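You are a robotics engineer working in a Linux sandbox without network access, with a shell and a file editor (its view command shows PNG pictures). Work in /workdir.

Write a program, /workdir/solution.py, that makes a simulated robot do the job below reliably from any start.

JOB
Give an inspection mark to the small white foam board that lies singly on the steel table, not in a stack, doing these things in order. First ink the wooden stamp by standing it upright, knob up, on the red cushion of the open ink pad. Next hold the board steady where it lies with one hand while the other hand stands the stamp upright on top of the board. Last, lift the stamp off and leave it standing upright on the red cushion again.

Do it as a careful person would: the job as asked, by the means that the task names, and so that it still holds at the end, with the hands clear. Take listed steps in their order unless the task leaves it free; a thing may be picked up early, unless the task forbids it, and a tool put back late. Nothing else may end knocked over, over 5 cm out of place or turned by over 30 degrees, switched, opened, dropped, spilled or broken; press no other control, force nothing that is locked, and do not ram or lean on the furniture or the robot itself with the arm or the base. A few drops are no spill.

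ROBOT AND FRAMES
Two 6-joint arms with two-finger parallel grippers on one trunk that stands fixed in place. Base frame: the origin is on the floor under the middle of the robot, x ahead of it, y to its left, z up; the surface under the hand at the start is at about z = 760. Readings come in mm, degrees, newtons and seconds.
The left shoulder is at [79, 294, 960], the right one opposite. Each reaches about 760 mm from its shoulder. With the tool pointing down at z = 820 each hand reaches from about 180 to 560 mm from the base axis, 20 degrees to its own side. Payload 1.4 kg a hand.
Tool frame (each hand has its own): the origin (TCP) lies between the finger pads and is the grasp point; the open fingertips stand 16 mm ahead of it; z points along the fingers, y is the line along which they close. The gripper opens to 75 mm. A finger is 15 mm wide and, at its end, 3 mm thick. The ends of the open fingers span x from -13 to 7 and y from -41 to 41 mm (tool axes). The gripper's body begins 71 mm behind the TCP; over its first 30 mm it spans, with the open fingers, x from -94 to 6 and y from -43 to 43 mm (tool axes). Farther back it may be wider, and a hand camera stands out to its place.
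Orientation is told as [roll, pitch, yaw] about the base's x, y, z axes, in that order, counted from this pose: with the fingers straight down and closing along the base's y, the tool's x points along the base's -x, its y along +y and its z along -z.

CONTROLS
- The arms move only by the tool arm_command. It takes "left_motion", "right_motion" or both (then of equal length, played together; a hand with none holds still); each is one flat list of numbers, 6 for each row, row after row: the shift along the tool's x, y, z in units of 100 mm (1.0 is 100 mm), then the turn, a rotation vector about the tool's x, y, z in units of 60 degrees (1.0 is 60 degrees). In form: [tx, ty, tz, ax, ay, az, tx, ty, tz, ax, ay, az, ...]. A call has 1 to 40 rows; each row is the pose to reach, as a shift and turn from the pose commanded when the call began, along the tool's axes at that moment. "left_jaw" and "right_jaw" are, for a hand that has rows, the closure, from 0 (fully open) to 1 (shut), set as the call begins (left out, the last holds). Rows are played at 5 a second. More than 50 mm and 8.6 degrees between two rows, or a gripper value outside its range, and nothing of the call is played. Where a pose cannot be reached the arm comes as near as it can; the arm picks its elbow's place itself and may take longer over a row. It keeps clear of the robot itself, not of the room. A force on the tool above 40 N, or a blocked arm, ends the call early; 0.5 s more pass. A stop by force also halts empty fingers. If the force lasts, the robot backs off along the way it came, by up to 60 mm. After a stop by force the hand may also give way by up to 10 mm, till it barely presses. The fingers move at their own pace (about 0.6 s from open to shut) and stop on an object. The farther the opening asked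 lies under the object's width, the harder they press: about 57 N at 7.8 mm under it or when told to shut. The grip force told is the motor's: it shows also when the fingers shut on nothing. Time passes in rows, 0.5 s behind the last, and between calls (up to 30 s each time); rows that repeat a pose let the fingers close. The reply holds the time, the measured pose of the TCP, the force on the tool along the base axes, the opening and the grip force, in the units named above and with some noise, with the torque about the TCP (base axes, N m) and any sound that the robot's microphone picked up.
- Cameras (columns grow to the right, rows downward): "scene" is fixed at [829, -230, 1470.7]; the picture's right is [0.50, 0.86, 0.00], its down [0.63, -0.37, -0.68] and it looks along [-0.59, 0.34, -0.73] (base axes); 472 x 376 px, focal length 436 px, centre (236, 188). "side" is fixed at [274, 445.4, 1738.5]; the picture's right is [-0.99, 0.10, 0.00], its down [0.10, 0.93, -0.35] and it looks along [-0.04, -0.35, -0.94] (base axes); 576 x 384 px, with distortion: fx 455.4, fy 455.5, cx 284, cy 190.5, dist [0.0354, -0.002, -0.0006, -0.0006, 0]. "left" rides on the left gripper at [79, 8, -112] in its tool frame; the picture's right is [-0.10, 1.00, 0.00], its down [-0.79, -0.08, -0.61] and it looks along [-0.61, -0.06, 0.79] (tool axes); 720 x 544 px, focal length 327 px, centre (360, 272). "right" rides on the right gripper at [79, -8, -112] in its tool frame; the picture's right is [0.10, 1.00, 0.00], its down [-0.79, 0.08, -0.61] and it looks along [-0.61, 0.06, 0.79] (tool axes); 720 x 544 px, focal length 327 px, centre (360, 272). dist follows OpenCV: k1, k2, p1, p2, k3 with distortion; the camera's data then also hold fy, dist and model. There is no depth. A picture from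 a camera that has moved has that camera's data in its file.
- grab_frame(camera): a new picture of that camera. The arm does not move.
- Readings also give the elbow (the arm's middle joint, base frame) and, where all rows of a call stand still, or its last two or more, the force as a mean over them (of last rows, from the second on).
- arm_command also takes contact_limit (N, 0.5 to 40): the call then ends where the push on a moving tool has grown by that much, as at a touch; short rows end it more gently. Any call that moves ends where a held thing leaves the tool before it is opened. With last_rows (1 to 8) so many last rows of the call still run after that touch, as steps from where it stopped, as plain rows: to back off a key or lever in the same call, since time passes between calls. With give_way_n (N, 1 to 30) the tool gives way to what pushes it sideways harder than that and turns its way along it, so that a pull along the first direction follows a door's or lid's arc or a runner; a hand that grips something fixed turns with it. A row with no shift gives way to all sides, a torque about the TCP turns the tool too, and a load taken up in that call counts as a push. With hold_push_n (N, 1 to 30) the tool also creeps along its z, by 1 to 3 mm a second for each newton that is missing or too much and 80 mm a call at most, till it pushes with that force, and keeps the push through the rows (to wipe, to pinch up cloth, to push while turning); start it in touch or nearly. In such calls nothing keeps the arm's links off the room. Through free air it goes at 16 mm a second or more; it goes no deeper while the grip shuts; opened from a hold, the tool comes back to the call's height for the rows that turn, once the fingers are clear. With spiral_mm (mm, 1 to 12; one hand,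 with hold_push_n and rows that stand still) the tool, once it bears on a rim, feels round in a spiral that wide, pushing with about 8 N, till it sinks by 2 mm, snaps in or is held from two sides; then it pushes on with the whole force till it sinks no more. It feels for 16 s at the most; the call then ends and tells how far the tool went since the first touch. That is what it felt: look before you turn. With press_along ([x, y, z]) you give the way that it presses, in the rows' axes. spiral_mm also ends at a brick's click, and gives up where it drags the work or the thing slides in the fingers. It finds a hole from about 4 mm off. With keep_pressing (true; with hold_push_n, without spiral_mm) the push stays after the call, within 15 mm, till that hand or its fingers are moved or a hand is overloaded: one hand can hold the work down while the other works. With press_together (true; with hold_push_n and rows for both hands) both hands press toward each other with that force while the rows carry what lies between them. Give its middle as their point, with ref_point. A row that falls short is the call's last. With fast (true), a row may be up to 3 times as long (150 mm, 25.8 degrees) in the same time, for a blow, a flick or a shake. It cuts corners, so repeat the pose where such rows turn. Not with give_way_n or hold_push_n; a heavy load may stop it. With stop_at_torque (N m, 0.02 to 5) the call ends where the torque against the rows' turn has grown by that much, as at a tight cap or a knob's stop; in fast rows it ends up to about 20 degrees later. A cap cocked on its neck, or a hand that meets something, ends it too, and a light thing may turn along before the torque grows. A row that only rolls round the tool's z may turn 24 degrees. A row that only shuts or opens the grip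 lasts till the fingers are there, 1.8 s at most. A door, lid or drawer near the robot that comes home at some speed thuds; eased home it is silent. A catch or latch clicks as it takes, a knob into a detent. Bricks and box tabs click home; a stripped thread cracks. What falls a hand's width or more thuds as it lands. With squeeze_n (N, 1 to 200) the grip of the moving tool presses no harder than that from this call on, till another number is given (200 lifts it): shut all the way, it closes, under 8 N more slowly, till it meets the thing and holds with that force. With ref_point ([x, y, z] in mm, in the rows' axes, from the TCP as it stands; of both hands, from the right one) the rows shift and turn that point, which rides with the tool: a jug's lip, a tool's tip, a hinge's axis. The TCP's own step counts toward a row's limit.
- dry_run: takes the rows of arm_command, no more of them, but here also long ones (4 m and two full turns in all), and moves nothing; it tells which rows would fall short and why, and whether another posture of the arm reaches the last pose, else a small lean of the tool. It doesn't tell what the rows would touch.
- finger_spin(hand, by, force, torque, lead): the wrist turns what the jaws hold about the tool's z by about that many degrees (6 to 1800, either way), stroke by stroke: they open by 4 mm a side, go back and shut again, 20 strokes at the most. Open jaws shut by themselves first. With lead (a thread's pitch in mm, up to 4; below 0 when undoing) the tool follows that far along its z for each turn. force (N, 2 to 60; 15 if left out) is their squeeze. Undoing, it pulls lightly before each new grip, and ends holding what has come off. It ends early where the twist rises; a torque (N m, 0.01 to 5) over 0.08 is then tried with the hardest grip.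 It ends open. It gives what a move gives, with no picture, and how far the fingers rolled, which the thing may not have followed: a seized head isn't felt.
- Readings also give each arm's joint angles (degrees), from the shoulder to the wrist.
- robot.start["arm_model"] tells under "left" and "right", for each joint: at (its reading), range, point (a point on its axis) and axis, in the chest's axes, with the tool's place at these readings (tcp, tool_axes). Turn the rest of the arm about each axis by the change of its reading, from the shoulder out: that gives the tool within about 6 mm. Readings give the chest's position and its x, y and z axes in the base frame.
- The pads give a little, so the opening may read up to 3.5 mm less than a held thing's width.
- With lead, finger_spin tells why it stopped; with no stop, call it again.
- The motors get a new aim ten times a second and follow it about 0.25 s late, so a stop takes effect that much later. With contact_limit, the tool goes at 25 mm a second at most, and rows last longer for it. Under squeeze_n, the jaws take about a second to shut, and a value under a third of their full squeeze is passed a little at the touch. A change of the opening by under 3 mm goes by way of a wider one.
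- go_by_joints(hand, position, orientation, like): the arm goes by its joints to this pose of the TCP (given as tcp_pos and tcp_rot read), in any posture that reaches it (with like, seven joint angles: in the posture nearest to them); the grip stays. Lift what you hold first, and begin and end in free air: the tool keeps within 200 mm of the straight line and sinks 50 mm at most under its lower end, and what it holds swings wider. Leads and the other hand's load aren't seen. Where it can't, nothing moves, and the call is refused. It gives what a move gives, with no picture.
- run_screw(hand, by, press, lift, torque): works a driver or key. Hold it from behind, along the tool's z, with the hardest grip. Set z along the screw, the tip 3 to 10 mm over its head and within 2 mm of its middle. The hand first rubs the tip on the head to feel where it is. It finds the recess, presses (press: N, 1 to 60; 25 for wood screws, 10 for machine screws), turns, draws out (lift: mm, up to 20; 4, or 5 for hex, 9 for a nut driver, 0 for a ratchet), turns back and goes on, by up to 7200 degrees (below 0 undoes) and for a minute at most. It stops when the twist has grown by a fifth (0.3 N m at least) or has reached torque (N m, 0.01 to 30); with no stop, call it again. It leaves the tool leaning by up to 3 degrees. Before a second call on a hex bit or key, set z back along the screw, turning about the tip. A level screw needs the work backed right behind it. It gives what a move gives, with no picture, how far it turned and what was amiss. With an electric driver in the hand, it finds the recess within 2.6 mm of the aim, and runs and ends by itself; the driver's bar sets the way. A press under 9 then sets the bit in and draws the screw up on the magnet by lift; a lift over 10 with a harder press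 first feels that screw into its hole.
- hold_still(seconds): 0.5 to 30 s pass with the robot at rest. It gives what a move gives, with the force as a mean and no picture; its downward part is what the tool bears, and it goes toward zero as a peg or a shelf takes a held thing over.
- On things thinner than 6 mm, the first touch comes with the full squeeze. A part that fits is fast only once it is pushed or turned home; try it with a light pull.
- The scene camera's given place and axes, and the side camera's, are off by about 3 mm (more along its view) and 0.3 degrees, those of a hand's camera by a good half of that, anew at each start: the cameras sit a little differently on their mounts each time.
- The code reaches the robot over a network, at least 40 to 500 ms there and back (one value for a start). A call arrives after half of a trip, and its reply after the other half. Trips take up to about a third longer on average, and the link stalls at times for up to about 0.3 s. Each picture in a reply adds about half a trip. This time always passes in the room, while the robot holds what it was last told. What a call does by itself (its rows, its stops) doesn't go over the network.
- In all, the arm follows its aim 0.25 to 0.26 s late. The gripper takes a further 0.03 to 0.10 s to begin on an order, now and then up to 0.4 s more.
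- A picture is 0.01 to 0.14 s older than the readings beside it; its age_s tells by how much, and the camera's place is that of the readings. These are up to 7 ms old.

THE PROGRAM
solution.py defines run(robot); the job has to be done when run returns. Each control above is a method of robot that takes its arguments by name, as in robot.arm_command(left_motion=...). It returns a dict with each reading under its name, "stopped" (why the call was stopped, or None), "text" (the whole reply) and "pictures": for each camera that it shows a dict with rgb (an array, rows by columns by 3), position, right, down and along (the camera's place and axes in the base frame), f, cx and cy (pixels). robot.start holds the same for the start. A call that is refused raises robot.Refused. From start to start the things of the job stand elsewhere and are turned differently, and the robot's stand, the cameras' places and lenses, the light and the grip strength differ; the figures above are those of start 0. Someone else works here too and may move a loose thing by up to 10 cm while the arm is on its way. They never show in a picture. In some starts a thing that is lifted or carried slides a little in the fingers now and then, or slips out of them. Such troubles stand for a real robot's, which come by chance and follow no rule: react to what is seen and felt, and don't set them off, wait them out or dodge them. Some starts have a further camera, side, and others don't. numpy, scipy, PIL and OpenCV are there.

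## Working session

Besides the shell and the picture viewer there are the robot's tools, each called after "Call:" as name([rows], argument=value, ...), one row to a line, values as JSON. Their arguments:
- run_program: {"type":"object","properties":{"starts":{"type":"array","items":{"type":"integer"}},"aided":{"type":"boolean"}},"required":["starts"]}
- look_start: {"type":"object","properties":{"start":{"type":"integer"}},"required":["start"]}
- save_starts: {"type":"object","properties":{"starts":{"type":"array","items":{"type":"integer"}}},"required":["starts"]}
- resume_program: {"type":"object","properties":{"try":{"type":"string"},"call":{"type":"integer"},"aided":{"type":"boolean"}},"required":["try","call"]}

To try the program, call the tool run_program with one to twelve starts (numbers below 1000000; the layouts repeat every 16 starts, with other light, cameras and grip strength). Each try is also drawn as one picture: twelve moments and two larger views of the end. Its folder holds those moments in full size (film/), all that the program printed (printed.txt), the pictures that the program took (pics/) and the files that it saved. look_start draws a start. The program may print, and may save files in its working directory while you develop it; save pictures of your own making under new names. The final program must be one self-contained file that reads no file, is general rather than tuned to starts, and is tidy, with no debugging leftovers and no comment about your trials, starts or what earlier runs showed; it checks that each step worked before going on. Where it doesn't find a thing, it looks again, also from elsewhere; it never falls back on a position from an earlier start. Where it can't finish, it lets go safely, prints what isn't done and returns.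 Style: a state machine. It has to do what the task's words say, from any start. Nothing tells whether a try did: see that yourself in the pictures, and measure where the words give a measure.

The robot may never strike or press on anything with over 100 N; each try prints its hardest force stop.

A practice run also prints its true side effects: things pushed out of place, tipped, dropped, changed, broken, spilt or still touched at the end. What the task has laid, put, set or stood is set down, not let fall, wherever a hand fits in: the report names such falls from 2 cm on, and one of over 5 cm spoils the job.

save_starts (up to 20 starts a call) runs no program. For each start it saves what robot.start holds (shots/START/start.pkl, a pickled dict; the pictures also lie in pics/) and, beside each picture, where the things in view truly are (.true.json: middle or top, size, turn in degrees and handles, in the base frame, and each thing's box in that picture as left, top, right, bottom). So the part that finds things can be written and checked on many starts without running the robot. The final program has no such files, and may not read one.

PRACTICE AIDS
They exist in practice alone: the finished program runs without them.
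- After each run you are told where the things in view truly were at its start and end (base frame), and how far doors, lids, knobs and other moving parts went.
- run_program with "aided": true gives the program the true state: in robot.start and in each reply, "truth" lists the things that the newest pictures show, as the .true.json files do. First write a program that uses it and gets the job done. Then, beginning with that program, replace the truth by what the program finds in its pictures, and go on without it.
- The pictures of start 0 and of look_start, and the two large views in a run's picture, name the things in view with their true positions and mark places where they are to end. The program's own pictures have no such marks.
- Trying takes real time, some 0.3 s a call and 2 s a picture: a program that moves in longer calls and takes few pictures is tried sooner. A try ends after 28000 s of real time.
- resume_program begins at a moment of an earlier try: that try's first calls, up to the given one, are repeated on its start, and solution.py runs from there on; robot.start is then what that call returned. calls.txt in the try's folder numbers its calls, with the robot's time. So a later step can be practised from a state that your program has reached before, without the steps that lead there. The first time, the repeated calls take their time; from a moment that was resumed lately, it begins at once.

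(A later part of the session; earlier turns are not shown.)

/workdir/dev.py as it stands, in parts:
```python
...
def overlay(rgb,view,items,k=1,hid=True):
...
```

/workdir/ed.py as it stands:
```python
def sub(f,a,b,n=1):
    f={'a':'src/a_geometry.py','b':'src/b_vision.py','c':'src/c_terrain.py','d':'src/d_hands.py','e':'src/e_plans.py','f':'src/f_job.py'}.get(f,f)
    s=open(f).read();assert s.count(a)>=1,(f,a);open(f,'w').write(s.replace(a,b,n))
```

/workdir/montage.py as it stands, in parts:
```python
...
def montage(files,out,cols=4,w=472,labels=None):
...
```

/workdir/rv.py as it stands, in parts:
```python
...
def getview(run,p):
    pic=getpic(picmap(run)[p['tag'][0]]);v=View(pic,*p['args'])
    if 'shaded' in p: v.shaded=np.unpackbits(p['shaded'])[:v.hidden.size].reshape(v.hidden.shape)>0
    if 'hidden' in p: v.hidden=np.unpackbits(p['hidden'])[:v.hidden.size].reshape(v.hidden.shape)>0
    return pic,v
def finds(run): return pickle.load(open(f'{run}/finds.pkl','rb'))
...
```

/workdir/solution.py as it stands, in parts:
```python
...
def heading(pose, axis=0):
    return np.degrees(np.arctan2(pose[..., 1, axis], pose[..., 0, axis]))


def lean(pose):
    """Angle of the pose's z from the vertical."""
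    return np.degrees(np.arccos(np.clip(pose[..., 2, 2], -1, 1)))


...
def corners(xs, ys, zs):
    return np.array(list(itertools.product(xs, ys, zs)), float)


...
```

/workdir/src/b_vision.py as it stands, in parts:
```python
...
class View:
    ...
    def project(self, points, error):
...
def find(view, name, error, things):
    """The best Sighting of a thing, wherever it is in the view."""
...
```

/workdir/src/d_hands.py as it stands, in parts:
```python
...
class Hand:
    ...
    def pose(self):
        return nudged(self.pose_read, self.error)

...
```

```bash
cd /workdir && cat src/c_terrain.py src/d_hands.py
```

```text
# ---------------------------------------------------------------- the lie of the table

CELL = 5.0
CELLS = np.stack(np.meshgrid(*(np.arange(low, high, CELL) for low, high in WORK_AREA.T), [TABLE],
                             indexing="ij"), -1)[:, :, 0]
CLUTTER_TOP = TABLE + 48.0
LID_TOP = TABLE + 3.0       # the pad's lid lies open on one long side or the other
STAMP_BOX = block(STAMP_HALF, 0, STAMP_HEIGHT)


def clutter_in(view, things):
    """The cells where the view shows something that is neither the table nor one of the things."""
    explained = view.shaded
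    for name, pose in things.items():
        explained = explained | grown(view.silhouette(SHAPES[name].body, pose, np.zeros(6)), 6)
    strange = cv2.morphologyEx((view.not_table & ~explained).astype(np.uint8), cv2.MORPH_OPEN,
                               np.ones((3, 3), np.uint8)) > 0
    pixels = view.project(CELLS + (0, 0, 20), np.zeros(6))
    return view.shows(pixels) & view.sample(strange, pixels) & (CELLS[..., 0] > BEAM[1, 0] + 70)


def footprints(name, pose):
    """The rectangles (pose, half size, top) that a thing takes up."""
    if name == "stamp":
        box = place(pose, STAMP_BOX)
        return [(shift(*box.mean(0)), np.ptp(box, axis=0)[:2] / 2, box[:, 2].max())]
    if name == "pad":
        return [(pose, TRAY_HALF, CUSHION_TOP), (pose, TRAY_HALF * (1, 3), LID_TOP)]
    return [(pose, BOARD_HALF, BOARD_TOP)]


class Terrain:
    """Heights of what stands on the table."""

    def __init__(self, things, clutter, without=()):
        self.heights = np.where(grown(clutter, 3), CLUTTER_TOP, TABLE).astype(np.float32)
        for name in set(things) - set(without):
            for pose, half, top in footprints(name, things[name]):
                self.heights[(within(pose, half, CELLS) > 0) & (self.heights < top)] = top
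        self.spread = {}

    def height(self, points, radius):
        """The greatest height within the radius of each point."""
        cells = int(np.ceil(radius / CELL))
        if cells not in self.spread:
            disc = cv2.getStructuringElement(cv2.MORPH_ELLIPSE, (2 * cells + 1, 2 * cells + 1))
            self.spread[cells] = cv2.dilate(self.heights, disc)
        index = ((points[..., :2] - WORK_AREA[0]) / CELL).round().astype(int)
        row, column = np.moveaxis(index.clip(0, np.array(self.heights.shape) - 1), -1, 0)
        return self.spread[cells][row, column]

    def room(self, centres, radii):
        """Least room between each posture's balls and the table's things or the robot's beam."""
        ground = np.where(radii > 10, self.height(centres, 20), self.height(centres, 10))
        above = centres[..., 2] - radii - ground
        return np.minimum(above.min(-1), room_to_beam(centres, radii))


# ---------------------------------------------------------------- moving

BRISK, GENTLE, SLOW = 40.0, 22.0, 8.0   # mm a row
ROW_TURN, ROWS_PER_CALL = 5.0, 40
FULL_OPENING, OPENING, SQUEEZE = 75.0, 62.0, 40.0
CLEARANCE = 20.0                        # of the carried stamp over what lies under it
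FINGERTIP = np.array([[-2.0, 0.0, 16.0]])
PARKED = {"left": shift(300, 390, 985) @ aim(15, 8), "right": shift(300, -390, 985) @ aim(-15, 8)}


def line(start, end, count=12):
    """Poses on the straight way from start to end."""
    change = difference(start, end)
    return np.array([nudged(start, share * change) for share in np.linspace(0, 1, count)])


def standoff(tool, share=1.0):
    """The pose from which the hand looks at its work and goes in."""
    return shift(z=20 * share) @ tool @ shift(z=-70 * share)


class Rig:
    """The robot, its latest readings and its cameras."""

    def __init__(self, robot):
        self.robot, self.readings = robot, robot.start
        pictures = robot.start["pictures"]
        self.fixed_cameras = [name for name in ("scene", "side") if name in pictures]
        self.hands = left, right = [Hand(self, name) for name in HANDS]
        left.other, right.other = right, left

    def call(self, control, **arguments):
        try:
            return getattr(self.robot, control)(**arguments)
        except self.robot.Refused as refusal:
            raise Setback(f"{control} was refused: {refusal}") from None

    def act(self, control, **arguments):
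        self.readings = self.call(control, **arguments)

    def picture(self, camera):
        return self.call("grab_frame", camera=camera)["pictures"][camera]

    def view(self, camera):
        """A new View from a fixed camera."""
        view = View(self.picture(camera))
        for hand in self.hands:
            view.shade(*hand.balls(), np.zeros(6))
        return view


class Hand:
    """One arm. It takes true poses, and allows for its error, its friction and its softness."""

    def __init__(self, rig, name):
        self.rig, self.name, self.other = rig, name, None
        self.error = np.zeros(6)                        # nudges the pose as read to the true one
        self.lag = np.array([-JOINT_DRAG, JOINT_DRAG])  # command less reading: falling, rising
        self.push = np.zeros(6)                         # angles commanded on top, to press
        self.commanded, self.in_step = self.pose_read, False
        self.grip = None                                # the tool in the held stamp's frame
        self.close_in = False                           # whether it is down among the things
        picture = rig.readings["pictures"][name]
        self.mount = np.linalg.inv(self.pose_read) @ camera_pose(picture)
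        self.grey = View(picture, None, self.mount, self.opening).grey

    def reading(self, what):
        return self.rig.readings[f"{self.name}_{what}"]

    @property
    def opening(self):
        return self.reading("grip_width")

    @property
    def pose_read(self):
        roll, pitch, yaw = self.reading("tcp_rot")
        return (shift(*self.reading("tcp_pos")) @ turn("z", yaw) @ turn("y", pitch)
                @ turn("x", roll) @ FINGERS_DOWN)

    @property
    def pose(self):
        return nudged(self.pose_read, self.error)

    @property
    def joints(self):
        return joints_for(self.name, self.pose_read)

    @property
    def stamp(self):
        """Pose of the held stamp."""
        return self.pose @ np.linalg.inv(self.grip)

    def joints_to(self, poses):
        return joints_for(self.name, nudged(poses, -self.error))

    def balls(self, joints=None, opening=None):
        return arm_balls(self.name, self.joints if joints is None else joints,
                         self.opening if opening is None else opening)

    def view(self):
        """A new View from this hand's camera."""
        view = View(self.rig.picture(self.name), self.grey, self.mount, self.opening)
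        view.hide_beam(self.error)
        view.shade(*self.other.balls(), self.error)
        return view

    def play(self, joints, **options):
        """Command these joint angles, one set a row."""
        tools = tool_at(self.name, joints)
        lead_in = int(max(np.divide(gap(self.commanded, tools[0]), (BRISK, ROW_TURN))))
        tools = np.vstack([line(self.commanded, tools[0], lead_in + 2)[1:-1], tools])
        for first in range(0, len(tools), ROWS_PER_CALL):
            batch = tools[first:first + ROWS_PER_CALL]
            steps = np.linalg.inv(self.commanded) @ batch
            turns = Rotation.from_matrix(steps[:, :3, :3]).as_rotvec(degrees=True)
            options[f"{self.name}_motion"] = np.c_[steps[:, :3, 3] / 100, turns / 60].ravel().tolist()
            self.rig.act("arm_command", **options)
            self.commanded = batch[-1]
            if self.rig.readings["stopped"]:
                self.stopped(self.rig.readings["stopped"])

    def stopped(self, reason):
        self.commanded, self.in_step, self.push = self.pose_read, False, np.zeros(6)
        raise Setback(f"the {self.name} arm stopped short: {reason}")

    def get_in_step(self):
        """Make the pose last commanded a known one; the hand has to be in free air."""
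        if not self.in_step:
            pose = self.pose_read
            self.rig.act("go_by_joints", hand=self.name, position=list(self.reading("tcp_pos")),
                         orientation=list(self.reading("tcp_rot")),
                         like=list(self.reading("joint angles")))
            self.commanded, self.in_step = pose, True

    def follow(self, path, pace, push=None):
        """Go through the joint angles of path, easing in and out.

        Each joint is commanded ahead by its lag, which builds up as it moves one way. In free air
        the lag is measured at the end; on a way into contact, push holds the angles to add by then.
        """
        path = np.vstack([self.joints, path])
        if not np.isfinite(path).all():
            raise Setback(f"the {self.name} arm does not reach")
        tools = tool_at(self.name, path)
        steps = np.array([gap(*pair) for pair in zip(tools, tools[1:])]) / (pace, ROW_TURN)
        marks = np.r_[0, np.cumsum(steps.max(1) + 1e-6)]
        share = np.linspace(0, 1, int(1.5 * marks[-1]) + 3)
        share = share * share * (3 - 2 * share)
        joints = np.array([np.interp(share * marks[-1], marks, angles) for angles in path.T]).T
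        before, self.push = self.push, np.zeros(6) if push is None else push
        leads = [joints_for(self.name, self.commanded) - joints[0] - before]
        for step in np.diff(joints, axis=0):
            leads.append((leads[-1] + LAG_BUILD_UP * step).clip(*self.lag))
        commands = joints[1:] + leads[1:]
        self.play(commands + before + share[1:, None] * (self.push - before))
        if push is not None:
            return
        if gap(tools[-1], self.pose_read)[0] > 30:
            self.stopped("it is far from its aim")
        built_up = self.lag == leads[-1]
        self.lag += 0.35 * built_up * (commands[-1] - self.joints - self.lag)
        self.lag = self.lag.clip(*np.multiply.outer([[-4, 0.2], [-0.2, 4]], JOINT_DRAG))

    def require_room(self, path, terrain):
        """Refuse a path that comes close to the other arm or to the table's things."""
        if not np.isfinite(path).all():
            raise Setback(f"the {self.name} arm does not reach")
        balls = self.balls(np.vstack([self.joints, path]))
        for room, least in ((room_between(balls, self.other.balls()), 8), (terrain.room(*balls), 0)):
            if room.min() < min(least, room[0] - 3):
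                raise Setback(f"the {self.name} arm has no room")

    def travel(self, pose, terrain):
        """Go a long way by the joints, in an arch."""
        self.back_off()
        self.get_in_step()
        share = np.linspace(0, 1, 21)[1:]
        path = self.joints + share[:, None] * (self.joints_to(pose) - self.joints)
        path[:, 1] -= min(6, gap(self.pose, pose)[0] / 40) * np.sin(np.pi * share)
        self.require_room(path, terrain)
        self.follow(path, BRISK)

    def park(self, terrain):
        if gap(self.pose, PARKED[self.name])[0] > 40:
            self.travel(PARKED[self.name], terrain)

    def go_in(self, pose):
        """Go from near the pose's standoff to the pose."""
        self.close_in = True
        halfway = standoff(pose, 0.5)
        way = np.vstack([line(self.pose, halfway)[1:], line(halfway, pose)[1:]])
        self.follow(self.joints_to(way), GENTLE)

    def back_off(self):
        """Leave the things by the way in, or else by raising the shoulder."""
        if self.push.any():
            self.glide(shift(z=CLEARANCE) @ self.pose, SLOW)
        if self.close_in:
            path = self.joints_to(line(self.pose, standoff(self.pose))[1:])
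            if not np.isfinite(path).all():
                path = self.joints - np.linspace(1, 10, 10)[:, None] * np.eye(6)[1]
            self.follow(path, GENTLE)
            self.close_in = False

    def glide(self, pose, pace=GENTLE):
        """Go in a straight line."""
        self.follow(self.joints_to(line(self.pose, pose)[1:]), pace)

    def settle(self, pose):
        """Go in a straight line and correct until the hand is there."""
        for tolerance in (2, 2, 2.5, 3, 4, 5):
            distance, angle = gap(self.pose, pose)
            if distance < tolerance and angle < tolerance / 2:
                return
            self.glide(pose)
        if gap(self.pose, pose)[0] > 7:
            raise Setback(f"the {self.name} hand does not get to its place")

    def press(self, pose, force):
        """Go to the pose, commanded so far beyond it that the fingertips push straight down."""
        path = self.joints_to(line(self.pose, pose)[1:])
        heights = place(tool_at(self.name, path[-1] + np.eye(7, 6) / 100), FINGERTIP)[:, 0, 2]
        levers = (heights[:6] - heights[6]) / np.radians(0.01) / 1000
        self.follow(path, SLOW / 2, -np.degrees(force * levers / JOINT_STIFFNESS))

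    def touch_down(self, pose):
        """Sink to the pose and on, until what is held bears on something."""
        for depth in (6, 11, 16):
            self.press(shift(z=-depth) @ pose, 0)
            if self.pose[2, 3] > pose[2, 3] - depth + 2.5:
                return
        raise Setback(f"the {self.name} hand met no surface")

    def bearing(self):
        """The upward force on the tool."""
        self.rig.act("hold_still", seconds=0.6)
        return self.reading("mean force")[2]

    def relax(self):
        """Take the push off, without moving."""
        self.play(np.linspace(joints_for(self.name, self.commanded), self.joints + self.lag.mean(0), 4))

    def set_opening(self, opening):
        if abs(self.opening - opening) < 3:
            return
        still = np.tile(joints_for(self.name, self.commanded), (7, 1))
        self.play(still, squeeze_n=SQUEEZE, **{f"{self.name}_jaw": 1 - opening / FULL_OPENING})

    def holds_something(self):
        return 8 < self.opening < KNOB_WIDTH + 6
```

```bash
cd /workdir && cat src/e_plans.py
```

```text
# ---------------------------------------------------------------- planning

EASY_TRANSFER = 7.0         # cost above which a stop on the table is considered
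AWKWARD_TRANSFER = 27.0     # cost above which a stop leads nowhere

Transfer = namedtuple("Transfer", "cost hand grip goal")
Marking = namedtuple("Marking", "cost stamper grip mark hold")


def knob_grips():
    """Poses of the tool on the knob, in the stamp's frame, and how much each is disliked."""
    on_upright = corners(range(0, 360, 10), (-40, -30, -15, 0, 10, 20, 30, 38, 45, 52), (8, -4))
    on_fallen = corners(range(0, 360, 90), np.r_[-130:-45:7, 46:131:7], (4, -4))
    azimuth, tilt, depth = np.vstack([on_upright, on_fallen]).T
    costs = np.minimum(((tilt - 24) / 22) ** 2, 5) + 4 * (depth < 0)
    return KNOB @ aim(azimuth, tilt) @ shift(4, 0, depth), costs


def block_grips():
    """Poses of the tool across a corner of the block, to move a fallen stamp, and their costs."""
    x, y, slant, roll = corners((-1, 1), (-1, 1), range(-75, 76, 15), (0, 180)).T
    turns = aim(np.degrees(np.arctan2(-y, -x)) + slant, 90) @ turn("z", 90 + roll)
    return shift(20 * x, 4 * y, 11) @ turns @ shift(*-FINGERTIP[0]), np.full(len(x), 9.0)


def board_marks():
    """Poses for the stamp near the middle of the board, in the board's frame, and their costs."""
    x, y, yaw = corners((-24, 0, 24), (-8, 8), range(0, 360, 90)).T
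    return shift(x, y) @ turn("z", yaw), (x / 40) ** 2


def board_holds():
    """Poses of the shut hand that presses near the board's edge, in its frame, and their costs."""
    spots = np.vstack([corners((-58, 58), (-33, 0, 33), (0,)), corners((-25, 25), (-35, 35), (0,))])
    azimuth, tilt, roll = corners(range(0, 360, 15), range(-40, 51, 10), (-70, 0, 70)).T
    turns = aim(azimuth, tilt) @ turn("z", roll)
    costs = (lean(turns @ FINGERS_DOWN) / 35) ** 2 + 12 * np.abs(turns[:, 2, 1])
    poses = shift(*spots.T)[:, None] @ turns @ shift(*-FINGERTIP[0])
    return poses.reshape(-1, 4, 4), np.tile(costs, len(spots))


GRIPS, GRIP_COSTS = map(np.concatenate, zip(knob_grips(), block_grips()))
MARKS, MARK_COSTS = board_marks()
HOLDS, HOLD_COSTS = board_holds()
EITHER_WAY = turn("z", np.array([0, 180]))


def burden(hand, tools, terrain, opening=OPENING, touching=0):
    """How awkward the tool poses are; touching counts the balls of each finger that may touch."""
    joints = hand.joints_to(tools)
    costs = strain(joints)
    possible = np.isfinite(costs)
    centres, radii = hand.balls(joints[possible], opening)
    free = np.r_[:ARM_BALL_COUNT, ARM_BALL_COUNT + 2 * touching:len(radii)]
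    room = terrain.room(centres[:, free], radii[free])
    costs[possible] += np.where(room > 0, ((16 - room).clip(0) / 10) ** 2, np.inf)
    return costs


def blindness(hand, tools, work):
    """The cost of the beam hiding the work (its x) from the hand's camera at the tool poses."""
    hidden = beam_shadow((tools @ hand.mount)[..., :3, 3]) - (work - 45)
    return np.minimum(hidden.clip(0) / 12, 4) ** 2


def access(hand, tools, terrain, **options):
    """The burden of going in to the tool poses."""
    costs = burden(hand, tools, terrain, **options)
    possible = np.isfinite(costs)
    tools, work = tools[possible], tools[possible][:, 0, 3]
    costs[possible] += (burden(hand, standoff(tools), terrain) / 4 + blindness(hand, tools, work)
                        + blindness(hand, standoff(tools), work))
    return costs


def usable_grips(hand, stamp, terrain):
    """The grips by which the hand can take or leave the stamp at that pose, and their costs."""
    costs = GRIP_COSTS + access(hand, stamp @ GRIPS, terrain)
    return GRIPS[np.isfinite(costs)], costs[np.isfinite(costs)]


def carry_path(start, goal, terrain):
    """Poses of the stamp on the straight way to above its goal, low over what lies there."""
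    distance, angle = gap(start @ KNOB, goal @ KNOB)
    poses = line(start @ KNOB, goal @ KNOB, 2 + int(distance / 15 + angle / 8)) @ np.linalg.inv(KNOB)
    boxes = place(poses, STAMP_BOX)
    middles = boxes.mean(1)[:, :2]
    ground = (terrain.height(middles, 45) - 0.8 * cdist(middles, middles)).max(1)
    return shift(z=ground + CLEARANCE - boxes[..., 2].min(1)) @ poses


def can_carry(hand, grip, start, goal, terrain):
    return np.isfinite(burden(hand, carry_path(start, goal, terrain) @ grip, terrain)).all()


def cheapest(costs, count):
    """Indices of the least finite costs in an array, the least first."""
    order = np.argsort(costs, axis=None)[:min(count, np.isfinite(costs).sum())]
    return zip(*np.unravel_index(order, costs.shape))


def best_transfer(hands, stamp, goals, goal_costs, terrain):
    """The easiest way for one hand to take the stamp to one of the goals."""
    best = Transfer(np.inf, None, None, None)
    for hand in hands:
        grips, grip_costs = usable_grips(hand, stamp, terrain)
        costs = grip_costs + access(hand, goals[:, None] @ grips, terrain) + goal_costs[:, None]
        for goal, grip in cheapest(costs, 60):
            if costs[goal, grip] >= best.cost:
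                break
            if can_carry(hand, grips[grip], stamp, goals[goal], terrain):
                best = Transfer(costs[goal, grip], hand, grips[grip], goals[goal])
    return best


def rest_like(stamp):
    """Of the ways that the stamp can rest on the table, the nearest to this pose."""
    rests = [UPRIGHT] + [rest @ way for rest in FALLEN for way in EITHER_WAY]
    return max(rests, key=lambda rest: rest[2, :3] @ stamp[2, :3])


def free_spots(terrain, rest):
    """Poses for the stamp, resting that way, on bare parts of the table."""
    spots = corners(range(235, 480, 45), range(-225, 320, 45), (TABLE,))
    spots = spots[terrain.height(spots, 62) == TABLE]
    middle = place(rest, STAMP_BOX).mean(0)
    turns = turn("z", np.arange(0, 360, 30)) @ shift(-middle[0], -middle[1]) @ rest
    return (shift(*spots.T)[:, None] @ turns).reshape(-1, 4, 4)


def way_cost(start, goals):
    return np.linalg.norm(goals[:, :2, 3] - start[:2, 3], axis=1) / 200


def best_relay(hands, stamp, rest, targets, terrain):
    """The easiest Transfer to a bare spot from which the stamp can go on to one of the targets."""
    spots, balls = free_spots(terrain, rest), hand_balls(OPENING)
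    above_table = (place(rest @ GRIPS, balls[:, :3])[..., 2] > balls[:, 3]).all(1)
    grips, onward = GRIPS[above_table], np.full(len(spots), np.inf)
    for hand in hands:
        costs = access(hand, targets[:, None] @ grips, terrain).min(0, initial=np.inf)
        for grip, cost in zip(grips, costs + GRIP_COSTS[above_table]):
            if cost < AWKWARD_TRANSFER:
                onward = np.minimum(onward, cost + access(hand, spots @ grip, terrain))
    spots, onward = spots[onward < AWKWARD_TRANSFER], onward[onward < AWKWARD_TRANSFER]
    return best_transfer(hands, stamp, spots, onward + way_cost(stamp, spots), terrain)


def plan_transfer(hands, things, terrain):
    """The next Transfer toward the cushion, and whether it ends there."""
    stamp, cushion = things["stamp"], things["pad"] @ EITHER_WAY
    direct = best_transfer(hands, stamp, cushion, np.zeros(2), terrain)
    if direct.cost < EASY_TRANSFER:
        return direct, True
    relay = best_relay(hands, stamp, UPRIGHT, cushion, terrain)
    if direct.hand and direct.cost < relay.cost + 2:
        return direct, True
    if not relay.hand:
        upright_spots = free_spots(terrain, UPRIGHT)[::5]
        relay = best_relay(hands, stamp, rest_like(stamp), upright_spots, terrain)
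    if not relay.hand:
        raise Setback("no hand can take the stamp where it lies")
    return relay, False


def hand_part(hand, tools, opening):
    """The balls of forearm, wrist and hand at the tool poses."""
    centres, radii = hand.balls(hand.joints_to(tools), opening)
    return centres[..., UPPER_BALL_COUNT:, :], radii[UPPER_BALL_COUNT:]


def best_hold(holders, costs, obstacles, limit):
    """Index and cost of the best holding posture beside the obstacles, if under the limit."""
    among, room = np.flatnonzero(costs < limit), np.full(len(costs), np.inf)
    for (centres, radii), few in itertools.product(obstacles, (slice(0, None, 3), slice(None))):
        if not len(among):
            return None
        near = room_between((holders[0][among, few], holders[1][few]),
                            (centres[..., few, :], radii[few]))
        room[among] = np.minimum(room[among], near)
        totals = costs + np.where(room > 12, ((38 - room).clip(0) / 11) ** 2, np.inf)
        among = among[totals[among] < limit]
    return min(zip(among, totals[among]), key=lambda pair: pair[1], default=None)


def plan_marking(hands, things, terrain, terrain_with_stamp):
    """Who stamps by which grip, and where on the board the stamp and the holding hand go."""
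    stamp, board = things["stamp"], things["board"]
    best = Marking(30.0, None, None, None, None)
    for stamper in hands:
        grips, grip_costs = usable_grips(stamper, stamp, terrain)
        tools = board @ MARKS[:, None] @ grips
        costs = grip_costs + access(stamper, tools, terrain) + MARK_COSTS[:, None]
        hold_costs = HOLD_COSTS + access(stamper.other, board @ HOLDS, terrain_with_stamp,
                                         opening=0, touching=4)
        holds, hold_costs = HOLDS[np.isfinite(hold_costs)], hold_costs[np.isfinite(hold_costs)]
        holders, tried = hand_part(stamper.other, board @ holds, 0), set()
        for mark, grip in cheapest(costs, 1500):
            limit, key = best.cost - costs[mark, grip] - 0.5, tuple(tools[mark, grip].round(1).flat)
            if limit < 0 or key in tried:
                continue
            path = carry_path(stamp, board @ MARKS[mark], terrain) @ grips[grip]
            if not np.isfinite(burden(stamper, path, terrain)).all():
                continue
            tried.add(key)
            foot = place(board @ MARKS[mark], corners((-14, 14), (0,), (12,))), np.full(2, 12.0)
            way = np.vstack([path[::3], standoff(stamp @ grips[grip])[None]])
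            obstacles = (hand_part(stamper, tools[mark, grip], OPENING), foot,
                         hand_part(stamper, way, OPENING))
            found = best_hold(holders, hold_costs, obstacles, limit)
            if found:
                best = Marking(costs[mark, grip] + found[1], stamper, grips[grip], MARKS[mark],
                               holds[found[0]])
    if best.stamper is None:
        raise Setback("the two hands find no room on the board")
    return best
```

```bash
cd /workdir && cat src/f_job.py; cat build.py ed.py mkflt.py dbg.py
```

```text
# ---------------------------------------------------------------- the job

class State(enum.Enum):
    SURVEY = "clear the hands and look over the table"
    FETCH = "take the stamp"
    STOP_OVER = "stand the stamp where it is easier to take"
    INK = "ink the stamp on the cushion"
    HOLD = "hold the board"
    MARK = "stand the stamp on the held board"
    RETURN = "leave the stamp on the cushion"
    RECOVER = "free the hands"
    DONE = "done"


MAX_STEPS, MAX_SETBACKS = 90, 12
HOLD_FORCE, FOAM_GIVE = 5.0, 11.0
LOOKOUTS = ((310, 300, 10), (330, 120, 10), (430, 120, 30), (330, -20, 20))     # x, y, tilt

Holding = namedtuple("Holding", "pose idle_force")


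def stands_on(stamp, surface, half):
    """Whether the stamp is upright, with its whole foot on that level rectangle."""
    foot = place(stamp, block(STAMP_HALF, 0, 0))
    return (lean(stamp) < 7 and abs(stamp[2, 3] - surface[2, 3]) < 7
            and within(surface, half, foot).min() > -1)


class Job:
    """The state machine. Each state's method returns the next state or raises Setback."""

    def __init__(self, robot):
        self.rig = Rig(robot)
        self.hands = self.rig.hands
        self.things = {}                    # poses; the stamp's is left out while it is held
        self.clutter = np.zeros(CELLS.shape[:2], bool)
        self.transfer = self.marking = self.holding = None
        self.inked = self.marked = False

    def run(self):
        steps = {State.SURVEY: self.survey, State.FETCH: self.fetch,
                 State.STOP_OVER: self.stop_over, State.INK: self.ink, State.HOLD: self.hold,
                 State.MARK: self.mark, State.RETURN: self.put_back, State.RECOVER: self.recover}
        state, setbacks = State.SURVEY, 0
        for _ in range(MAX_STEPS):
            try:
                state = steps[state]()
            except Setback as setback:
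                print(f"Could not {state.value}: {setback}.")
                state, setbacks = State.RECOVER, setbacks + 1
            if state is State.DONE:
                print("The board is marked, and the stamp stands on its cushion.")
                return
            if setbacks > MAX_SETBACKS:
                break
        self.give_up()

    # ------------------------------------------------------------ states

    def survey(self):
        for hand in sorted(self.hands, key=lambda hand: hand.opening < 5):
            self.clear_away(hand)
        views = self.locate(("board", "pad", "stamp"), self.hands)
        self.clutter = np.any([clutter_in(view, self.things) for view in views], axis=0)
        if not self.inked or not stands_on(self.things["stamp"], self.things["pad"], TRAY_HALF):
            return State.FETCH
        return State.DONE if self.marked else State.HOLD

    def fetch(self):
        self.transfer, to_cushion = plan_transfer(self.hands, self.things, self.terrain("stamp"))
        self.transfer.hand.other.park(self.terrain())
        if not self.pick(self.transfer.hand, self.transfer.grip):
            return State.FETCH
        if not to_cushion:
            return State.STOP_OVER
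        return State.RETURN if self.marked else State.INK

    def stop_over(self):
        self.stand_on_table(self.transfer.hand, self.transfer.goal)
        return State.FETCH

    def ink(self):
        self.stand_on_cushion(self.transfer.hand, self.transfer.goal)
        self.inked = True
        return State.HOLD

    def hold(self):
        self.marking = plan_marking(self.hands, self.things, self.terrain("stamp"), self.terrain())
        holder = self.marking.stamper.other
        holder.other.park(self.terrain())
        holder.set_opening(FULL_OPENING)
        holder.travel(standoff(self.things["board"] @ self.marking.hold), self.terrain())
        if not self.look(holder, "board"):
            return State.HOLD
        holder.set_opening(0)
        holder.go_in(shift(z=22) @ self.things["board"] @ self.marking.hold)
        if not self.look(holder, "board"):
            return State.HOLD
        self.press_on_board(holder, self.things["board"] @ self.marking.hold)
        return State.MARK

    def mark(self):
        stamper, holder = self.marking.stamper, self.marking.stamper.other
        if not self.pick(stamper, self.marking.grip):
            raise Setback("the stamp has been moved")
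        pressed_top = shift(z=-FOAM_GIVE) @ self.things["board"]
        goal = pressed_top @ self.marking.mark
        view = self.carry(stamper, goal)
        stamper.error = error_by_pressed_board(view, pressed_top, stamper.error)
        if not foam_around(view, goal, stamper.error):
            raise Setback("the board is not under the stamp")
        self.require_hold(holder)
        self.stand(stamper, goal)
        if not stands_on(self.things["stamp"], pressed_top, BOARD_HALF):
            raise Setback("the stamp does not stand on the board")
        self.require_hold(holder)
        self.marked = True
        self.grasp(stamper, self.marking.grip)
        return State.RETURN

    def put_back(self):
        hand = next(hand for hand in self.hands if hand.grip is not None)
        self.stand_on_cushion(hand, self.transfer.goal)
        return State.SURVEY

    def recover(self):
        for hand in self.hands:
            if hand.grip is not None and hand.holds_something():
                self.put_down_nearby(hand)
            hand.grip = None
        return State.SURVEY

    def give_up(self):
        for hand in sorted(self.hands, key=lambda hand: hand.grip is None):
            with contextlib.suppress(Setback):
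                if hand.grip is not None and hand.holds_something():
                    self.lower_and_let_go(hand)
                self.clear_away(hand)
        left_undone = ([State.INK] * (not self.inked) + [State.MARK] * (not self.marked)
                       + [State.RETURN])
        print("Not done: " + "; ".join(state.value for state in left_undone) + ".")

    # ------------------------------------------------------------ looking

    def terrain(self, *without):
        return Terrain(self.things, self.clutter, without)

    def locate(self, names, free_hands):
        """Find the things with the fixed cameras, or else with the free hands' cameras."""
        views = [self.rig.view(camera) for camera in self.rig.fixed_cameras]
        for name, best in find_fixed(views, names, self.things).items():
            for lookout, hand in itertools.product(LOOKOUTS, free_hands):
                if best.quality < LIKELY:
                    best = better(best, self.look_out(hand, lookout, name))
            if best.quality < FAINT:
                raise Setback(f"the {name} is nowhere to be seen")
            self.things[name] = settled(best.pose)
        return views

    def look_out(self, hand, lookout, name):
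        x, y, tilt = lookout
        y *= np.sign(ARM_FOOT[hand.name][1])
        azimuth = np.degrees(np.arctan2(y - ARM_FOOT[hand.name][1], x))
        hand.travel(shift(x, y, 990) @ aim(azimuth, tilt), self.terrain())
        sighting = find(hand.view(), name, hand.error, self.things)
        hand.park(self.terrain())
        return sighting

    def look(self, hand, name, view=None):
        """Place a thing and the hand exactly, by its camera; False if the thing has moved."""
        sighting = find(view or hand.view(), name, hand.error, self.things)
        before = self.things[name]
        if sighting.quality < (LIKELY if moved(before, sighting.pose) else FAINT):
            if hand.grip is None:
                raise Setback(f"the {name} is not where it was")
            self.locate([name], [])
            return False
        self.things[name], hand.error = settled(sighting.pose), sighting.error
        return not moved(before, sighting.pose)

    def look_at_grip(self, hand):
        """Measure how the stamp sits in the fingers; return the view, with the stamp shaded."""
        if not hand.holds_something():
            raise Setback("the stamp is not in the fingers")
        view = hand.view()
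        sighting = find_held(view, hand.stamp, hand.error)
        if sighting.quality < FAINT:
            raise Setback("the stamp does not show in the fingers")
        hand.grip = np.linalg.inv(sighting.pose) @ hand.pose
        view.shaded |= view.silhouette(STAMP_PARTS, sighting.pose, hand.error)
        return view

    def require_hold(self, holder):
        force = holder.bearing() - self.holding.idle_force
        if force < HOLD_FORCE / 3 or gap(self.holding.pose, holder.pose)[0] > 8:
            raise Setback("the board is not held")

    # ------------------------------------------------------------ handling

    def clear_away(self, hand):
        if hand.close_in and hand.opening > 5:
            hand.set_opening(OPENING)
        hand.back_off()
        hand.park(self.terrain())

    def press_on_board(self, holder, pose):
        """Press the fingertips on the board, whose top gives way."""
        holder.settle(shift(z=16) @ pose)
        holder.press(shift(z=5) @ pose, 0)
        idle_force = holder.bearing()
        for push in (HOLD_FORCE, HOLD_FORCE + 2, HOLD_FORCE + 4):
            holder.press(shift(z=-FOAM_GIVE) @ pose, push)
            sunk = pose[2, 3] - holder.pose[2, 3]
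            if sunk > 2 * FOAM_GIVE:
                break
            if holder.bearing() - idle_force > 0.75 * HOLD_FORCE:
                self.holding = Holding(holder.pose, idle_force)
                return
        raise Setback("the fingertips do not bear on the board")

    def pick(self, hand, grip):
        """Take the stamp by its knob and lift it; False if it turns out to be elsewhere."""
        hand.back_off()
        hand.set_opening(OPENING)
        hand.travel(standoff(self.things["stamp"] @ grip), self.terrain("stamp"))
        if not self.look(hand, "stamp"):
            return False
        hand.go_in(self.things["stamp"] @ grip)
        if not self.look(hand, "stamp"):
            return False
        self.grasp(hand, grip)
        return True

    def grasp(self, hand, grip):
        """With the open fingers round the knob, shut them and lift."""
        hand.settle(self.things["stamp"] @ grip)
        hand.set_opening(0)
        if not hand.holds_something():
            raise Setback("the fingers missed the knob")
        hand.grip = np.linalg.inv(self.things.pop("stamp")) @ hand.pose
        hand.glide(shift(z=CLEARANCE) @ hand.pose, SLOW)
        self.look_at_grip(hand)

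    def carry(self, hand, goal):
        """Carry the stamp to above the goal; return the hand's view there."""
        terrain = self.terrain()
        path = hand.joints_to(carry_path(hand.stamp, goal, terrain) @ hand.grip)
        hand.require_room(path, terrain)
        hand.follow(path, GENTLE)
        return self.look_at_grip(hand)

    def stand(self, hand, goal):
        """From above the goal, set the stamp down, let go of it and see where it stands."""
        for _ in range(3):
            hand.settle(shift(z=12) @ goal @ hand.grip)
            hand.touch_down(goal @ hand.grip)
            self.look_at_grip(hand)
            miss = difference(goal, hand.stamp)
            if np.hypot(*miss[:2]) < 8 and np.linalg.norm(miss[3:]) < 9:
                break
            hand.glide(shift(z=CLEARANCE) @ hand.pose, SLOW)
            self.look_at_grip(hand)
        else:
            raise Setback("the stamp does not come down square")
        self.let_go(hand)
        sighting = find_held(hand.view(), self.things["stamp"], hand.error)
        if sighting.quality < FAINT or lean(sighting.pose @ np.linalg.inv(goal)) > 8:
            raise Setback("the stamp did not stay as it was set down")
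        self.things["stamp"] = settled(shift(z=goal[2, 3] - sighting.pose[2, 3]) @ sighting.pose)
        hand.error[2] += goal[2, 3] - sighting.pose[2, 3]

    def let_go(self, hand):
        hand.relax()
        self.things["stamp"], hand.grip = hand.stamp, None
        hand.set_opening(OPENING)

    def stand_on_table(self, hand, goal):
        self.carry(hand, goal)
        self.stand(hand, goal)

    def stand_on_cushion(self, hand, like_pose):
        self.things["pad"] = like(self.things["pad"], like_pose)
        if not any(self.look(hand, "pad", self.carry(hand, self.things["pad"])) for _ in range(3)):
            raise Setback("the pad is not where it was")
        self.stand(hand, self.things["pad"])
        if not stands_on(self.things["stamp"], self.things["pad"], CUSHION_HALF - 2):
            raise Setback("the stamp is not wholly on the cushion")

    def put_down_nearby(self, hand):
        """Stand the held stamp on a bare spot, or failing that leave it where it is."""
        terrain = self.terrain()
        goals = free_spots(terrain, rest_like(hand.stamp))
        costs = burden(hand, goals @ hand.grip, terrain) + 4 * way_cost(hand.stamp, goals)
        with contextlib.suppress(Setback):
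            for (index,) in cheapest(costs, 30):
                if can_carry(hand, hand.grip, hand.stamp, goals[index], terrain):
                    return self.stand_on_table(hand, goals[index])
        if hand.grip is not None and hand.holds_something():
            self.lower_and_let_go(hand)

    def lower_and_let_go(self, hand):
        box = place(hand.stamp, STAMP_BOX)
        drop = box[:, 2].min() - surface_under(box, self.things).max()
        with contextlib.suppress(Setback):
            hand.touch_down(shift(z=-drop) @ hand.pose)
        self.let_go(hand)


def run(robot):
    Job(robot).run()
import glob,sys
parts=sorted(glob.glob('/workdir/src/*.py'))
if len(sys.argv)>1 and sys.argv[1].startswith('exp'): parts=[p for p in parts if 'f_job' not in p]
s=''.join(open(p).read() for p in parts)
for extra in sys.argv[1:]: s+='\n\n'+open('/workdir/'+extra).read()
open('/workdir/solution.py','w').write(s);compile(s,'solution.py','exec');print(len(s.splitlines()),'lines')
def sub(f,a,b,n=1):
    f={'a':'src/a_geometry.py','b':'src/b_vision.py','c':'src/c_terrain.py','d':'src/d_hands.py','e':'src/e_plans.py','f':'src/f_job.py'}.get(f,f)
    s=open(f).read();assert s.count(a)>=1,(f,a);open(f,'w').write(s.replace(a,b,n))
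import sys,json
from common import load
tab=[]
for a in sys.argv[1:]:
    s,f=a.split('=');d=load(int(s));tab.append((list(map(float,list(d['left_tcp_pos'])+list(d['right_tcp_pos']))),f.split(',')))
open('flt.py','w').write('_TAB='+repr(tab)+'''
_FL={}
_ji=Job.__init__
def _j(self,robot):
    _ji(self,robot);p=np.r_[robot.start['left_tcp_pos'],robot.start['right_tcp_pos']]
    d,f=min((np.linalg.norm(p-k),f) for k,f in _TAB);_FL['f']=f if d<3 else [];_FL['n']=0;_pr('FAULTS',_FL['f'])
    if 'noside' in _FL['f']: self.rig.fixed_cameras=['scene']
    if 'blind' in _FL['f']: self.rig.fixed_cameras=[]
Job.__init__=_j
_carry=Job.carry
def _k(self,hand,goal):
    _FL['n']+=1
    for f in _FL['f']:
        if f.startswith('drop%d'%_FL['n']):
            _,share,axis,ang=f.split(':');path=carry_path(hand.stamp,goal,self.terrain());path=path[:max(1,int(len(path)*float(share)))]
            hand.follow(hand.joints_to(path@hand.grip),GENTLE)
            if float(ang): hand.glide(shift(z=4)@hand.stamp@KNOB@turn(axis,float(ang))@np.linalg.inv(KNOB)@hand.grip)
            hand.set_opening(70);hand.glide(shift(z=35)@hand.pose);hand.set_opening(0);_pr('INJECTED DROP');hand.stopped('injected')
    return _carry(self,hand,goal)
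Job.carry=_k
''')
# ---- development logging (appended in dev builds only)
import pickle,time,functools,traceback
np.set_printoptions(precision=1,suppress=True,linewidth=200,floatmode='fixed',sign=' ')
_F=open('dbg.txt','w');_S={'n':0,'t':0,'truth':{},'pics':[],'last':None}
def _pr(*a): print(f"[{_S['n']:3d} t{_S['t']:5.0f}]",*a,file=_F,flush=True)
def _p(T): return 'None' if T is None else f"{T[:3,3]} yaw {heading(T):.0f} lean {lean(T):.1f}"
_call=Rig.call
def _c(self,control,**k):
    r=_call(self,control,**k);_S['n']+=1;_S['t']=r.get('time',_S['t'])
    if r.get('stopped'): _pr('STOPPED',r['stopped'],'|',r['text'][:300].replace('\n',' '))
    elif 'sound' in r.get('text','') or 'thud' in r.get('text',''): _pr('SOUND',[l for l in r['text'].split('\n') if 'sound' in l or 'thud' in l])
    if control=='grab_frame':
        t=r.get('truth');o={}
        if t:
            for x in (t['things'] if isinstance(t,dict) else t):
                if x['name']=='inspection stamp': o['stamp']=x
                if x['name']=='ink pad' and 'top' in x: o['pad']=x
                if x['name']=='white foam block': o['board']=x
        _S['truth']=o;_S['last']=(_S['n'],k['camera'])
    return r
Rig.call=_c
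_vi=View.__init__
def _v(self,picture,grey=None,mount=None,opening=0.0):
    _vi(self,picture,grey,mount,opening);self.tag=_S['last'];self.truth=_S['truth'];self.args=(grey,mount,opening)
View.__init__=_v
def _tr(view,name):
    x=view.truth.get(name)
    return '' if not x else f" | true {x.get('centre',x.get('top'))} yaw {x['yaw']} tilt {x.get('tilt')} foot {x.get('foot_top_z',[0])[0]}"
_find=find
def find(view,name,error,things):
    t0=time.process_time();r=_find(view,name,error,things)
    _pr('  find',view.tag,name,f'q{r.quality:.2f}',_p(r.pose),'err',r.error if view.on_hand else '',f'{time.process_time()-t0:.1f}s',_tr(view,name))
    _S['pics'].append(dict(kind='find',tag=view.tag,args=view.args,name=name,error=error.copy(),things=dict(things),result=tuple(r),shaded=np.packbits(view.shaded),hidden=np.packbits(view.hidden),truth=view.truth));return r
_held=find_held
def find_held(view,expected,error):
    r=_held(view,expected,error)
    _pr('  held',view.tag,f'q{r.quality:.2f}',_p(r.pose),'d',None if r.pose is None else difference(expected,r.pose),_tr(view,'stamp'))
    _S['pics'].append(dict(kind='held',tag=view.tag,args=view.args,name='stamp',error=error.copy(),expected=expected,hidden=np.packbits(view.hidden),result=tuple(r),truth=view.truth));return r
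_epb=error_by_pressed_board
def error_by_pressed_board(view,top,error):
    r=_epb(view,top,error);_pr('  pressed',r-error);return r
_foam=foam_around
def foam_around(view,foot,error):
    r=_foam(view,foot,error);steps=np.linspace(-1,1,21)
    px=view.project(place(foot,corners(*np.outer(STAMP_HALF+3,steps),(0,))),error);px=px[view.shows(px)&~view.sample(view.covered('board'),px)]
    _pr('  foam',view.tag,r,len(px),round(float(view.sample(view.masks['pressed board'],px).mean()),2),_tr(view,'board'));return r
def _wrap(cls,name,after=None):
    f=getattr(cls,name)
    def g(self,*a,**k):
        if cls is Job: _pr('==',name)
        try: r=f(self,*a,**k)
        except Setback as e:
            if cls is Job: _pr('!! SETBACK',name,e)
            elif after: _pr('    failed',self.name[0],name,*after(self,a,None),'q',self.joints.round(),'cmd',joints_for(self.name,self.commanded),'|',self.rig.readings['text'][:900].replace('\n',' ; '))
            raise
        if after: _pr('   ',self.name[0],name,*after(self,a,r))
        return r
    setattr(cls,name,g)
for _n in 'survey fetch stop_over ink hold mark put_back recover give_up'.split(): _wrap(Job,_n)
_wrap(Hand,'travel',lambda s,a,r:(difference(a[0],s.pose),'q',s.joints.round()))
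_wrap(Hand,'glide',lambda s,a,r:(difference(a[0],s.pose),'lag',joints_for(s.name,s.commanded)-s.joints,'F',s.reading('ft_force')))
_wrap(Hand,'settle',lambda s,a,r:(difference(a[0],s.pose),))
_wrap(Hand,'touch_down',lambda s,a,r:(difference(a[0],s.pose),'F',s.reading('ft_force')))
_wrap(Hand,'bearing',lambda s,a,r:(s.reading('mean force'),))
_wrap(Hand,'set_opening',lambda s,a,r:(a[0],s.opening,s.reading('finger_force')))
_run=run
def run(robot):
    try: _run(robot)
    finally: pickle.dump(_S['pics'],open('finds.pkl','wb'))
```

```bash
cd /workdir && python - <<'E'
from ed import sub
sub('a','''def corners(xs, ys, zs):
    return np.array(list(itertools.product(xs, ys, zs)), float)''','''def corners(*axes):
    """Every combination of the values given for each axis, one a row."""
    return np.array(list(itertools.product(*axes)), float)''')
E
cat dev.py rv.py t_cov.py; ls runs | tail -8
```

```text
import glob
for f in sorted(glob.glob('/workdir/src/*.py')): exec(compile(open(f).read(),f,'exec'))
from common import load,truth
from montage import montage
import pickle,time,kin
np.set_printoptions(precision=1,suppress=True,linewidth=170,floatmode='fixed',sign=' ')
def rd(d,h):
    T=np.eye(4);T[:3,:3]=kin.rpy2R(d[h+'_tcp_rot']);T[:3,3]=d[h+'_tcp_pos'];return T
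def tposes(t):
    o={}
    if 'stamp' in t: o['stamp']=shift(*t['stamp']['centre'][:2],t['stamp']['foot_top_z'][0])@turn('z',t['stamp']['yaw'])
    if 'pad' in t: o['pad']=shift(*t['pad']['top'])@turn('z',t['pad']['yaw'])
    if 'board' in t: o['board']=shift(*t['board']['centre'][:2],794)@turn('z',t['board']['yaw'])
    return o
def overlay(rgb,view,items,k=1,hid=True):
    im=cv2.resize(np.ascontiguousarray(rgb[...,::-1]),None,fx=k,fy=k,interpolation=cv2.INTER_CUBIC)
    for name,s in items:
        if s is None: continue
        P,n=outline(view,SHAPES[name].face,s.pose,s.error)
        for u in view.project(place(s.pose,P),s.error): cv2.circle(im,tuple(((u+.5)*k).clip(-5000,5000).astype(int)),1,(0,255,0),-1)
    if hid: cv2.drawContours(im,cv2.findContours(cv2.resize(view.hidden.astype(np.uint8),None,fx=k,fy=k),cv2.RETR_LIST,cv2.CHAIN_APPROX_NONE)[0],-1,(255,0,255),1)
    return im
from dev import *
import json,os
def picmap(run):
    calls=[int(l.split()[0]) for l in open(f'{run}/calls.txt') if 'grab_frame' in l]
    files=[f for f in sorted(glob.glob(f'{run}/pics/*.png'),key=lambda f:int(os.path.basename(f).split('_')[0])) if not os.path.basename(f).startswith('000_')]
    return dict(zip(calls,files))
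def getpic(f):
    j=json.load(open(f[:-4]+'.json'));j=j.get('camera',j) if isinstance(j.get('camera'),dict) else j
    j=dict(j);j['rgb']=cv2.imread(f)[...,::-1].copy();return j
def getview(run,p):
    pic=getpic(picmap(run)[p['tag'][0]]);v=View(pic,*p['args'])
    if 'shaded' in p: v.shaded=np.unpackbits(p['shaded'])[:v.hidden.size].reshape(v.hidden.shape)>0
    if 'hidden' in p: v.hidden=np.unpackbits(p['hidden'])[:v.hidden.size].reshape(v.hidden.shape)>0
    return pic,v
def finds(run): return pickle.load(open(f'{run}/finds.pkl','rb'))
def show(run,calls,out='view/m.png',cols=3,w=640):
    P=finds(run);ims=[]
    for c in calls:
        ps=[p for p in P if p['tag'][0]==c];pic,v=getview(run,ps[-1])
        v.hidden=v.shaded
        ims.append(overlay(pic['rgb'],v,[(p['name'],Sighting(*p['result'])) for p in ps if p['result'][0] is not None]))
    montage(ims,out,cols,w,calls)
if __name__=='__main__':
    import sys
    run=glob.glob(f'runs/{sys.argv[1]}*')[0];cs=[int(x) for x in sys.argv[2:]];show(run,cs,cols=min(3,len(cs)))
import sys,os
os.environ['OMP_NUM_THREADS']='1';os.environ['OPENBLAS_NUM_THREADS']='1'
from t_plan import *
from multiprocessing import Pool
cv2.setNumThreads(1)
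def setup(s):
    rig=Rig(FakeRobot(s));T=tposes(truth(s))
    cl=np.zeros(CELLS.shape[:2],bool)
    for c in ('scene','side'): cl|=clutter_in(rig_view(rig,c),T)
    return rig,T,cl&(((CELLS[...,1]<-150)&(CELLS[...,0]>400))|((CELLS[...,1]>380)&(CELLS[...,0]>450)))
def rig_view(rig,c):
    v=View(rig.readings['pictures'][c])
    for h in rig.hands: v.shade(*h.balls(),np.zeros(6))
    return v
def board(s):
    rig,T,cl=setup(s);rng=np.random.default_rng(s);out=[];B=T['board'];T['stamp']=T['pad']
    for a in range(0,360,60):
        T['board']=shift(95*np.cos(np.radians(a)),95*np.sin(np.radians(a)))@B
        ring=place(T['board'],corners(np.linspace(-76,76,9),np.linspace(-52,52,7),(0,)))
        if (Terrain({'pad':T['pad']},cl).height(ring,1)>TABLE).mean()>0.1: out.append('--');continue
        t=time.time()
        try: m=plan_marking(rig.hands,T,Terrain(T,cl,['stamp']),Terrain(T,cl));out.append(f"{T['board'][:2,3].round().astype(int)}{m.stamper.name[0]}{m.cost:.0f}/{time.time()-t:.0f}s")
        except Setback: out.append(f"{T['board'][:2,3].round().astype(int)}FAIL")
    print(s,*out,flush=True)
def fallen(s):
    rig,T0,cl=setup(s);rng=np.random.default_rng(s);res=[]
    while len(res)<3:
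        T=dict(T0);e=T['stamp'] if rng.random()<.4 else T['board'];u=rng.random()
        p=T['pad'][:2,3]*u+e[:2,3]*(1-u)+rng.normal(0,25,2)
        T['stamp']=shift(*p,TABLE)@turn('z',rng.uniform(0,360))@FALLEN[0]
        if (surface_under(place(T['stamp'],STAMP_BOX),T)>TABLE).any() or p[0]<200 or min(-within(T[n],h,place(T['stamp'],STAMP_BOX)).max() for n,h in(('pad',TRAY_HALF),('board',BOARD_HALF)))>12: continue
        t=time.time();r=''
        try:
            for i in range(4):
                tr,last=plan_transfer(rig.hands,T,Terrain(T,cl,['stamp']));r+=f'{tr.hand.name[0]}{tr.cost:.0f}{"" if lean(tr.goal)<5 else "L"},';T['stamp']=tr.goal
                if last: break
            else: r+='LOOP'
        except Setback: r+='FAIL'
        res.append(r+f'{time.time()-t:.0f}s')
    print(s,*res,sep='  ',flush=True)
if __name__=='__main__': Pool(2).map(globals()[sys.argv[1]],range(16),1)
017_start21
017_start22
017_start23
017_start24
018_start11
018_start13
018_start16
018_start9
```

```bash
cd /workdir && cat > t_lean.py <<'E'
from rv import *
ims=[];labs=[]
for run,calls in (('runs/018_start9',(24,25)),('runs/018_start13',(56,57))):
    P=finds(run)
    for c in calls:
        ps=[p for p in P if p['tag'][0]==c and p['name']=='stamp']
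        if not ps: print('none',c,sorted({p['tag'][0] for p in P}));continue
        p=ps[-1];pic,v=getview(run,p);t=time.time()
        r=find(v,'stamp',p['error'],p['things'])
        print(run,c,f'q{r.quality:.2f}',r.pose[:3,3],heading(r.pose),lean(r.pose),'old',round(p['result'][2],2),p['truth'].get('stamp'),round(time.time()-t,1))
        im=overlay(pic['rgb'],v,[('stamp',r)],k=4,hid=False);u=(v.project(r.pose[:3,3],r.error)*4).astype(int)
        ims.append(im[max(0,u[1]-200):u[1]+200,max(0,u[0]-200):u[0]+200]);labs.append(c)
montage(ims,'view/m.png',4,400,labs)
E
python t_lean.py; (time python t_cov.py fallen) 2>&1 | tail -22
```

```text
runs/018_start9 24 q0.81 [266.3 -49.6 775.6] -161.86569158448813 88.10420348845948 old 0.81 {'name': 'inspection stamp', 'centre': [259.0, -13.0, 776.0], 'size': [58.0, 32.0, 77.0], 'yaw': -161.0, 'tilt': 91, 'foot_top_z': [759.0, 792.0]} 1.5
runs/018_start9 25 q0.97 [272.9 -54.2 775.8] -160.43527449500002 93.0038965843712 old 0.97 {'name': 'inspection stamp', 'centre': [259.0, -13.0, 776.0], 'size': [58.0, 32.0, 77.0], 'yaw': -161.0, 'tilt': 91, 'foot_top_z': [759.0, 792.0]} 1.1
runs/018_start13 56 q0.88 [ 502.3  110.4  770.1] 39.99734322660667 44.61344072231267 old 0.84 {'name': 'inspection stamp', 'centre': [517.0, 84.0, 797.0], 'size': [58.0, 32.0, 77.0], 'yaw': -141.0, 'tilt': 45, 'foot_top_z': [759.0, 835.0]} 0.9
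runs/018_start13 57 q0.86 [ 498.7  107.2  771.8] 37.82927154661863 42.74274947337093 old 0.56 {'name': 'inspection stamp', 'centre': [517.0, 84.0, 797.0], 'size': [58.0, 32.0, 77.0], 'yaw': -141.0, 'tilt': 45, 'foot_top_z': [759.0, 835.0]} 2.2
1  r11,l0,10s  r16L,r7,l0,21s  l16L,l7,20s
0  r16L,l7,l0,17s  l16L,l7,l0,17s  l16L,l7,l0,18s
3  l16L,l8,22s  l16L,l8,22s  l9,l0,11s
2  l17L,l7,l0,22s  r16L,r7,25s  l16L,l7,l0,22s
5  l10,l0,8s  l17L,l7,l0,19s  l12,l0,9s
4  r17L,r7,26s  l17L,l7,13s  l17L,l7,12s
6  l17L,l7,l0,12s  l17L,l7,l0,12s  l12,5s
7  l18L,l8,l0,16s  l17L,l8,l0,15s  l18L,l8,l0,15s
8  l17L,l8,l0,16s  l18L,l8,l0,16s  l9,l0,8s
9  r17L,r7,27s  r12,14s  l8,13s
10  r12,l0,16s  l7,14s  l9,14s
11  l9,8s  r17L,r7,8s  r9,7s
12  l8,8s  r11,l0,8s  r16L,r7,l0,16s
13  l12,l0,9s  l17L,r7,l0,20s  l17L,r7,l0,19s
14  l9,l0,11s  l16L,l7,l0,20s  r7,l0,9s
15  l17L,l7,16s  l16L,l7,6s  l17L,l7,10s

real	6m1.630s
user	10m31.122s
sys	0m1.515s
```

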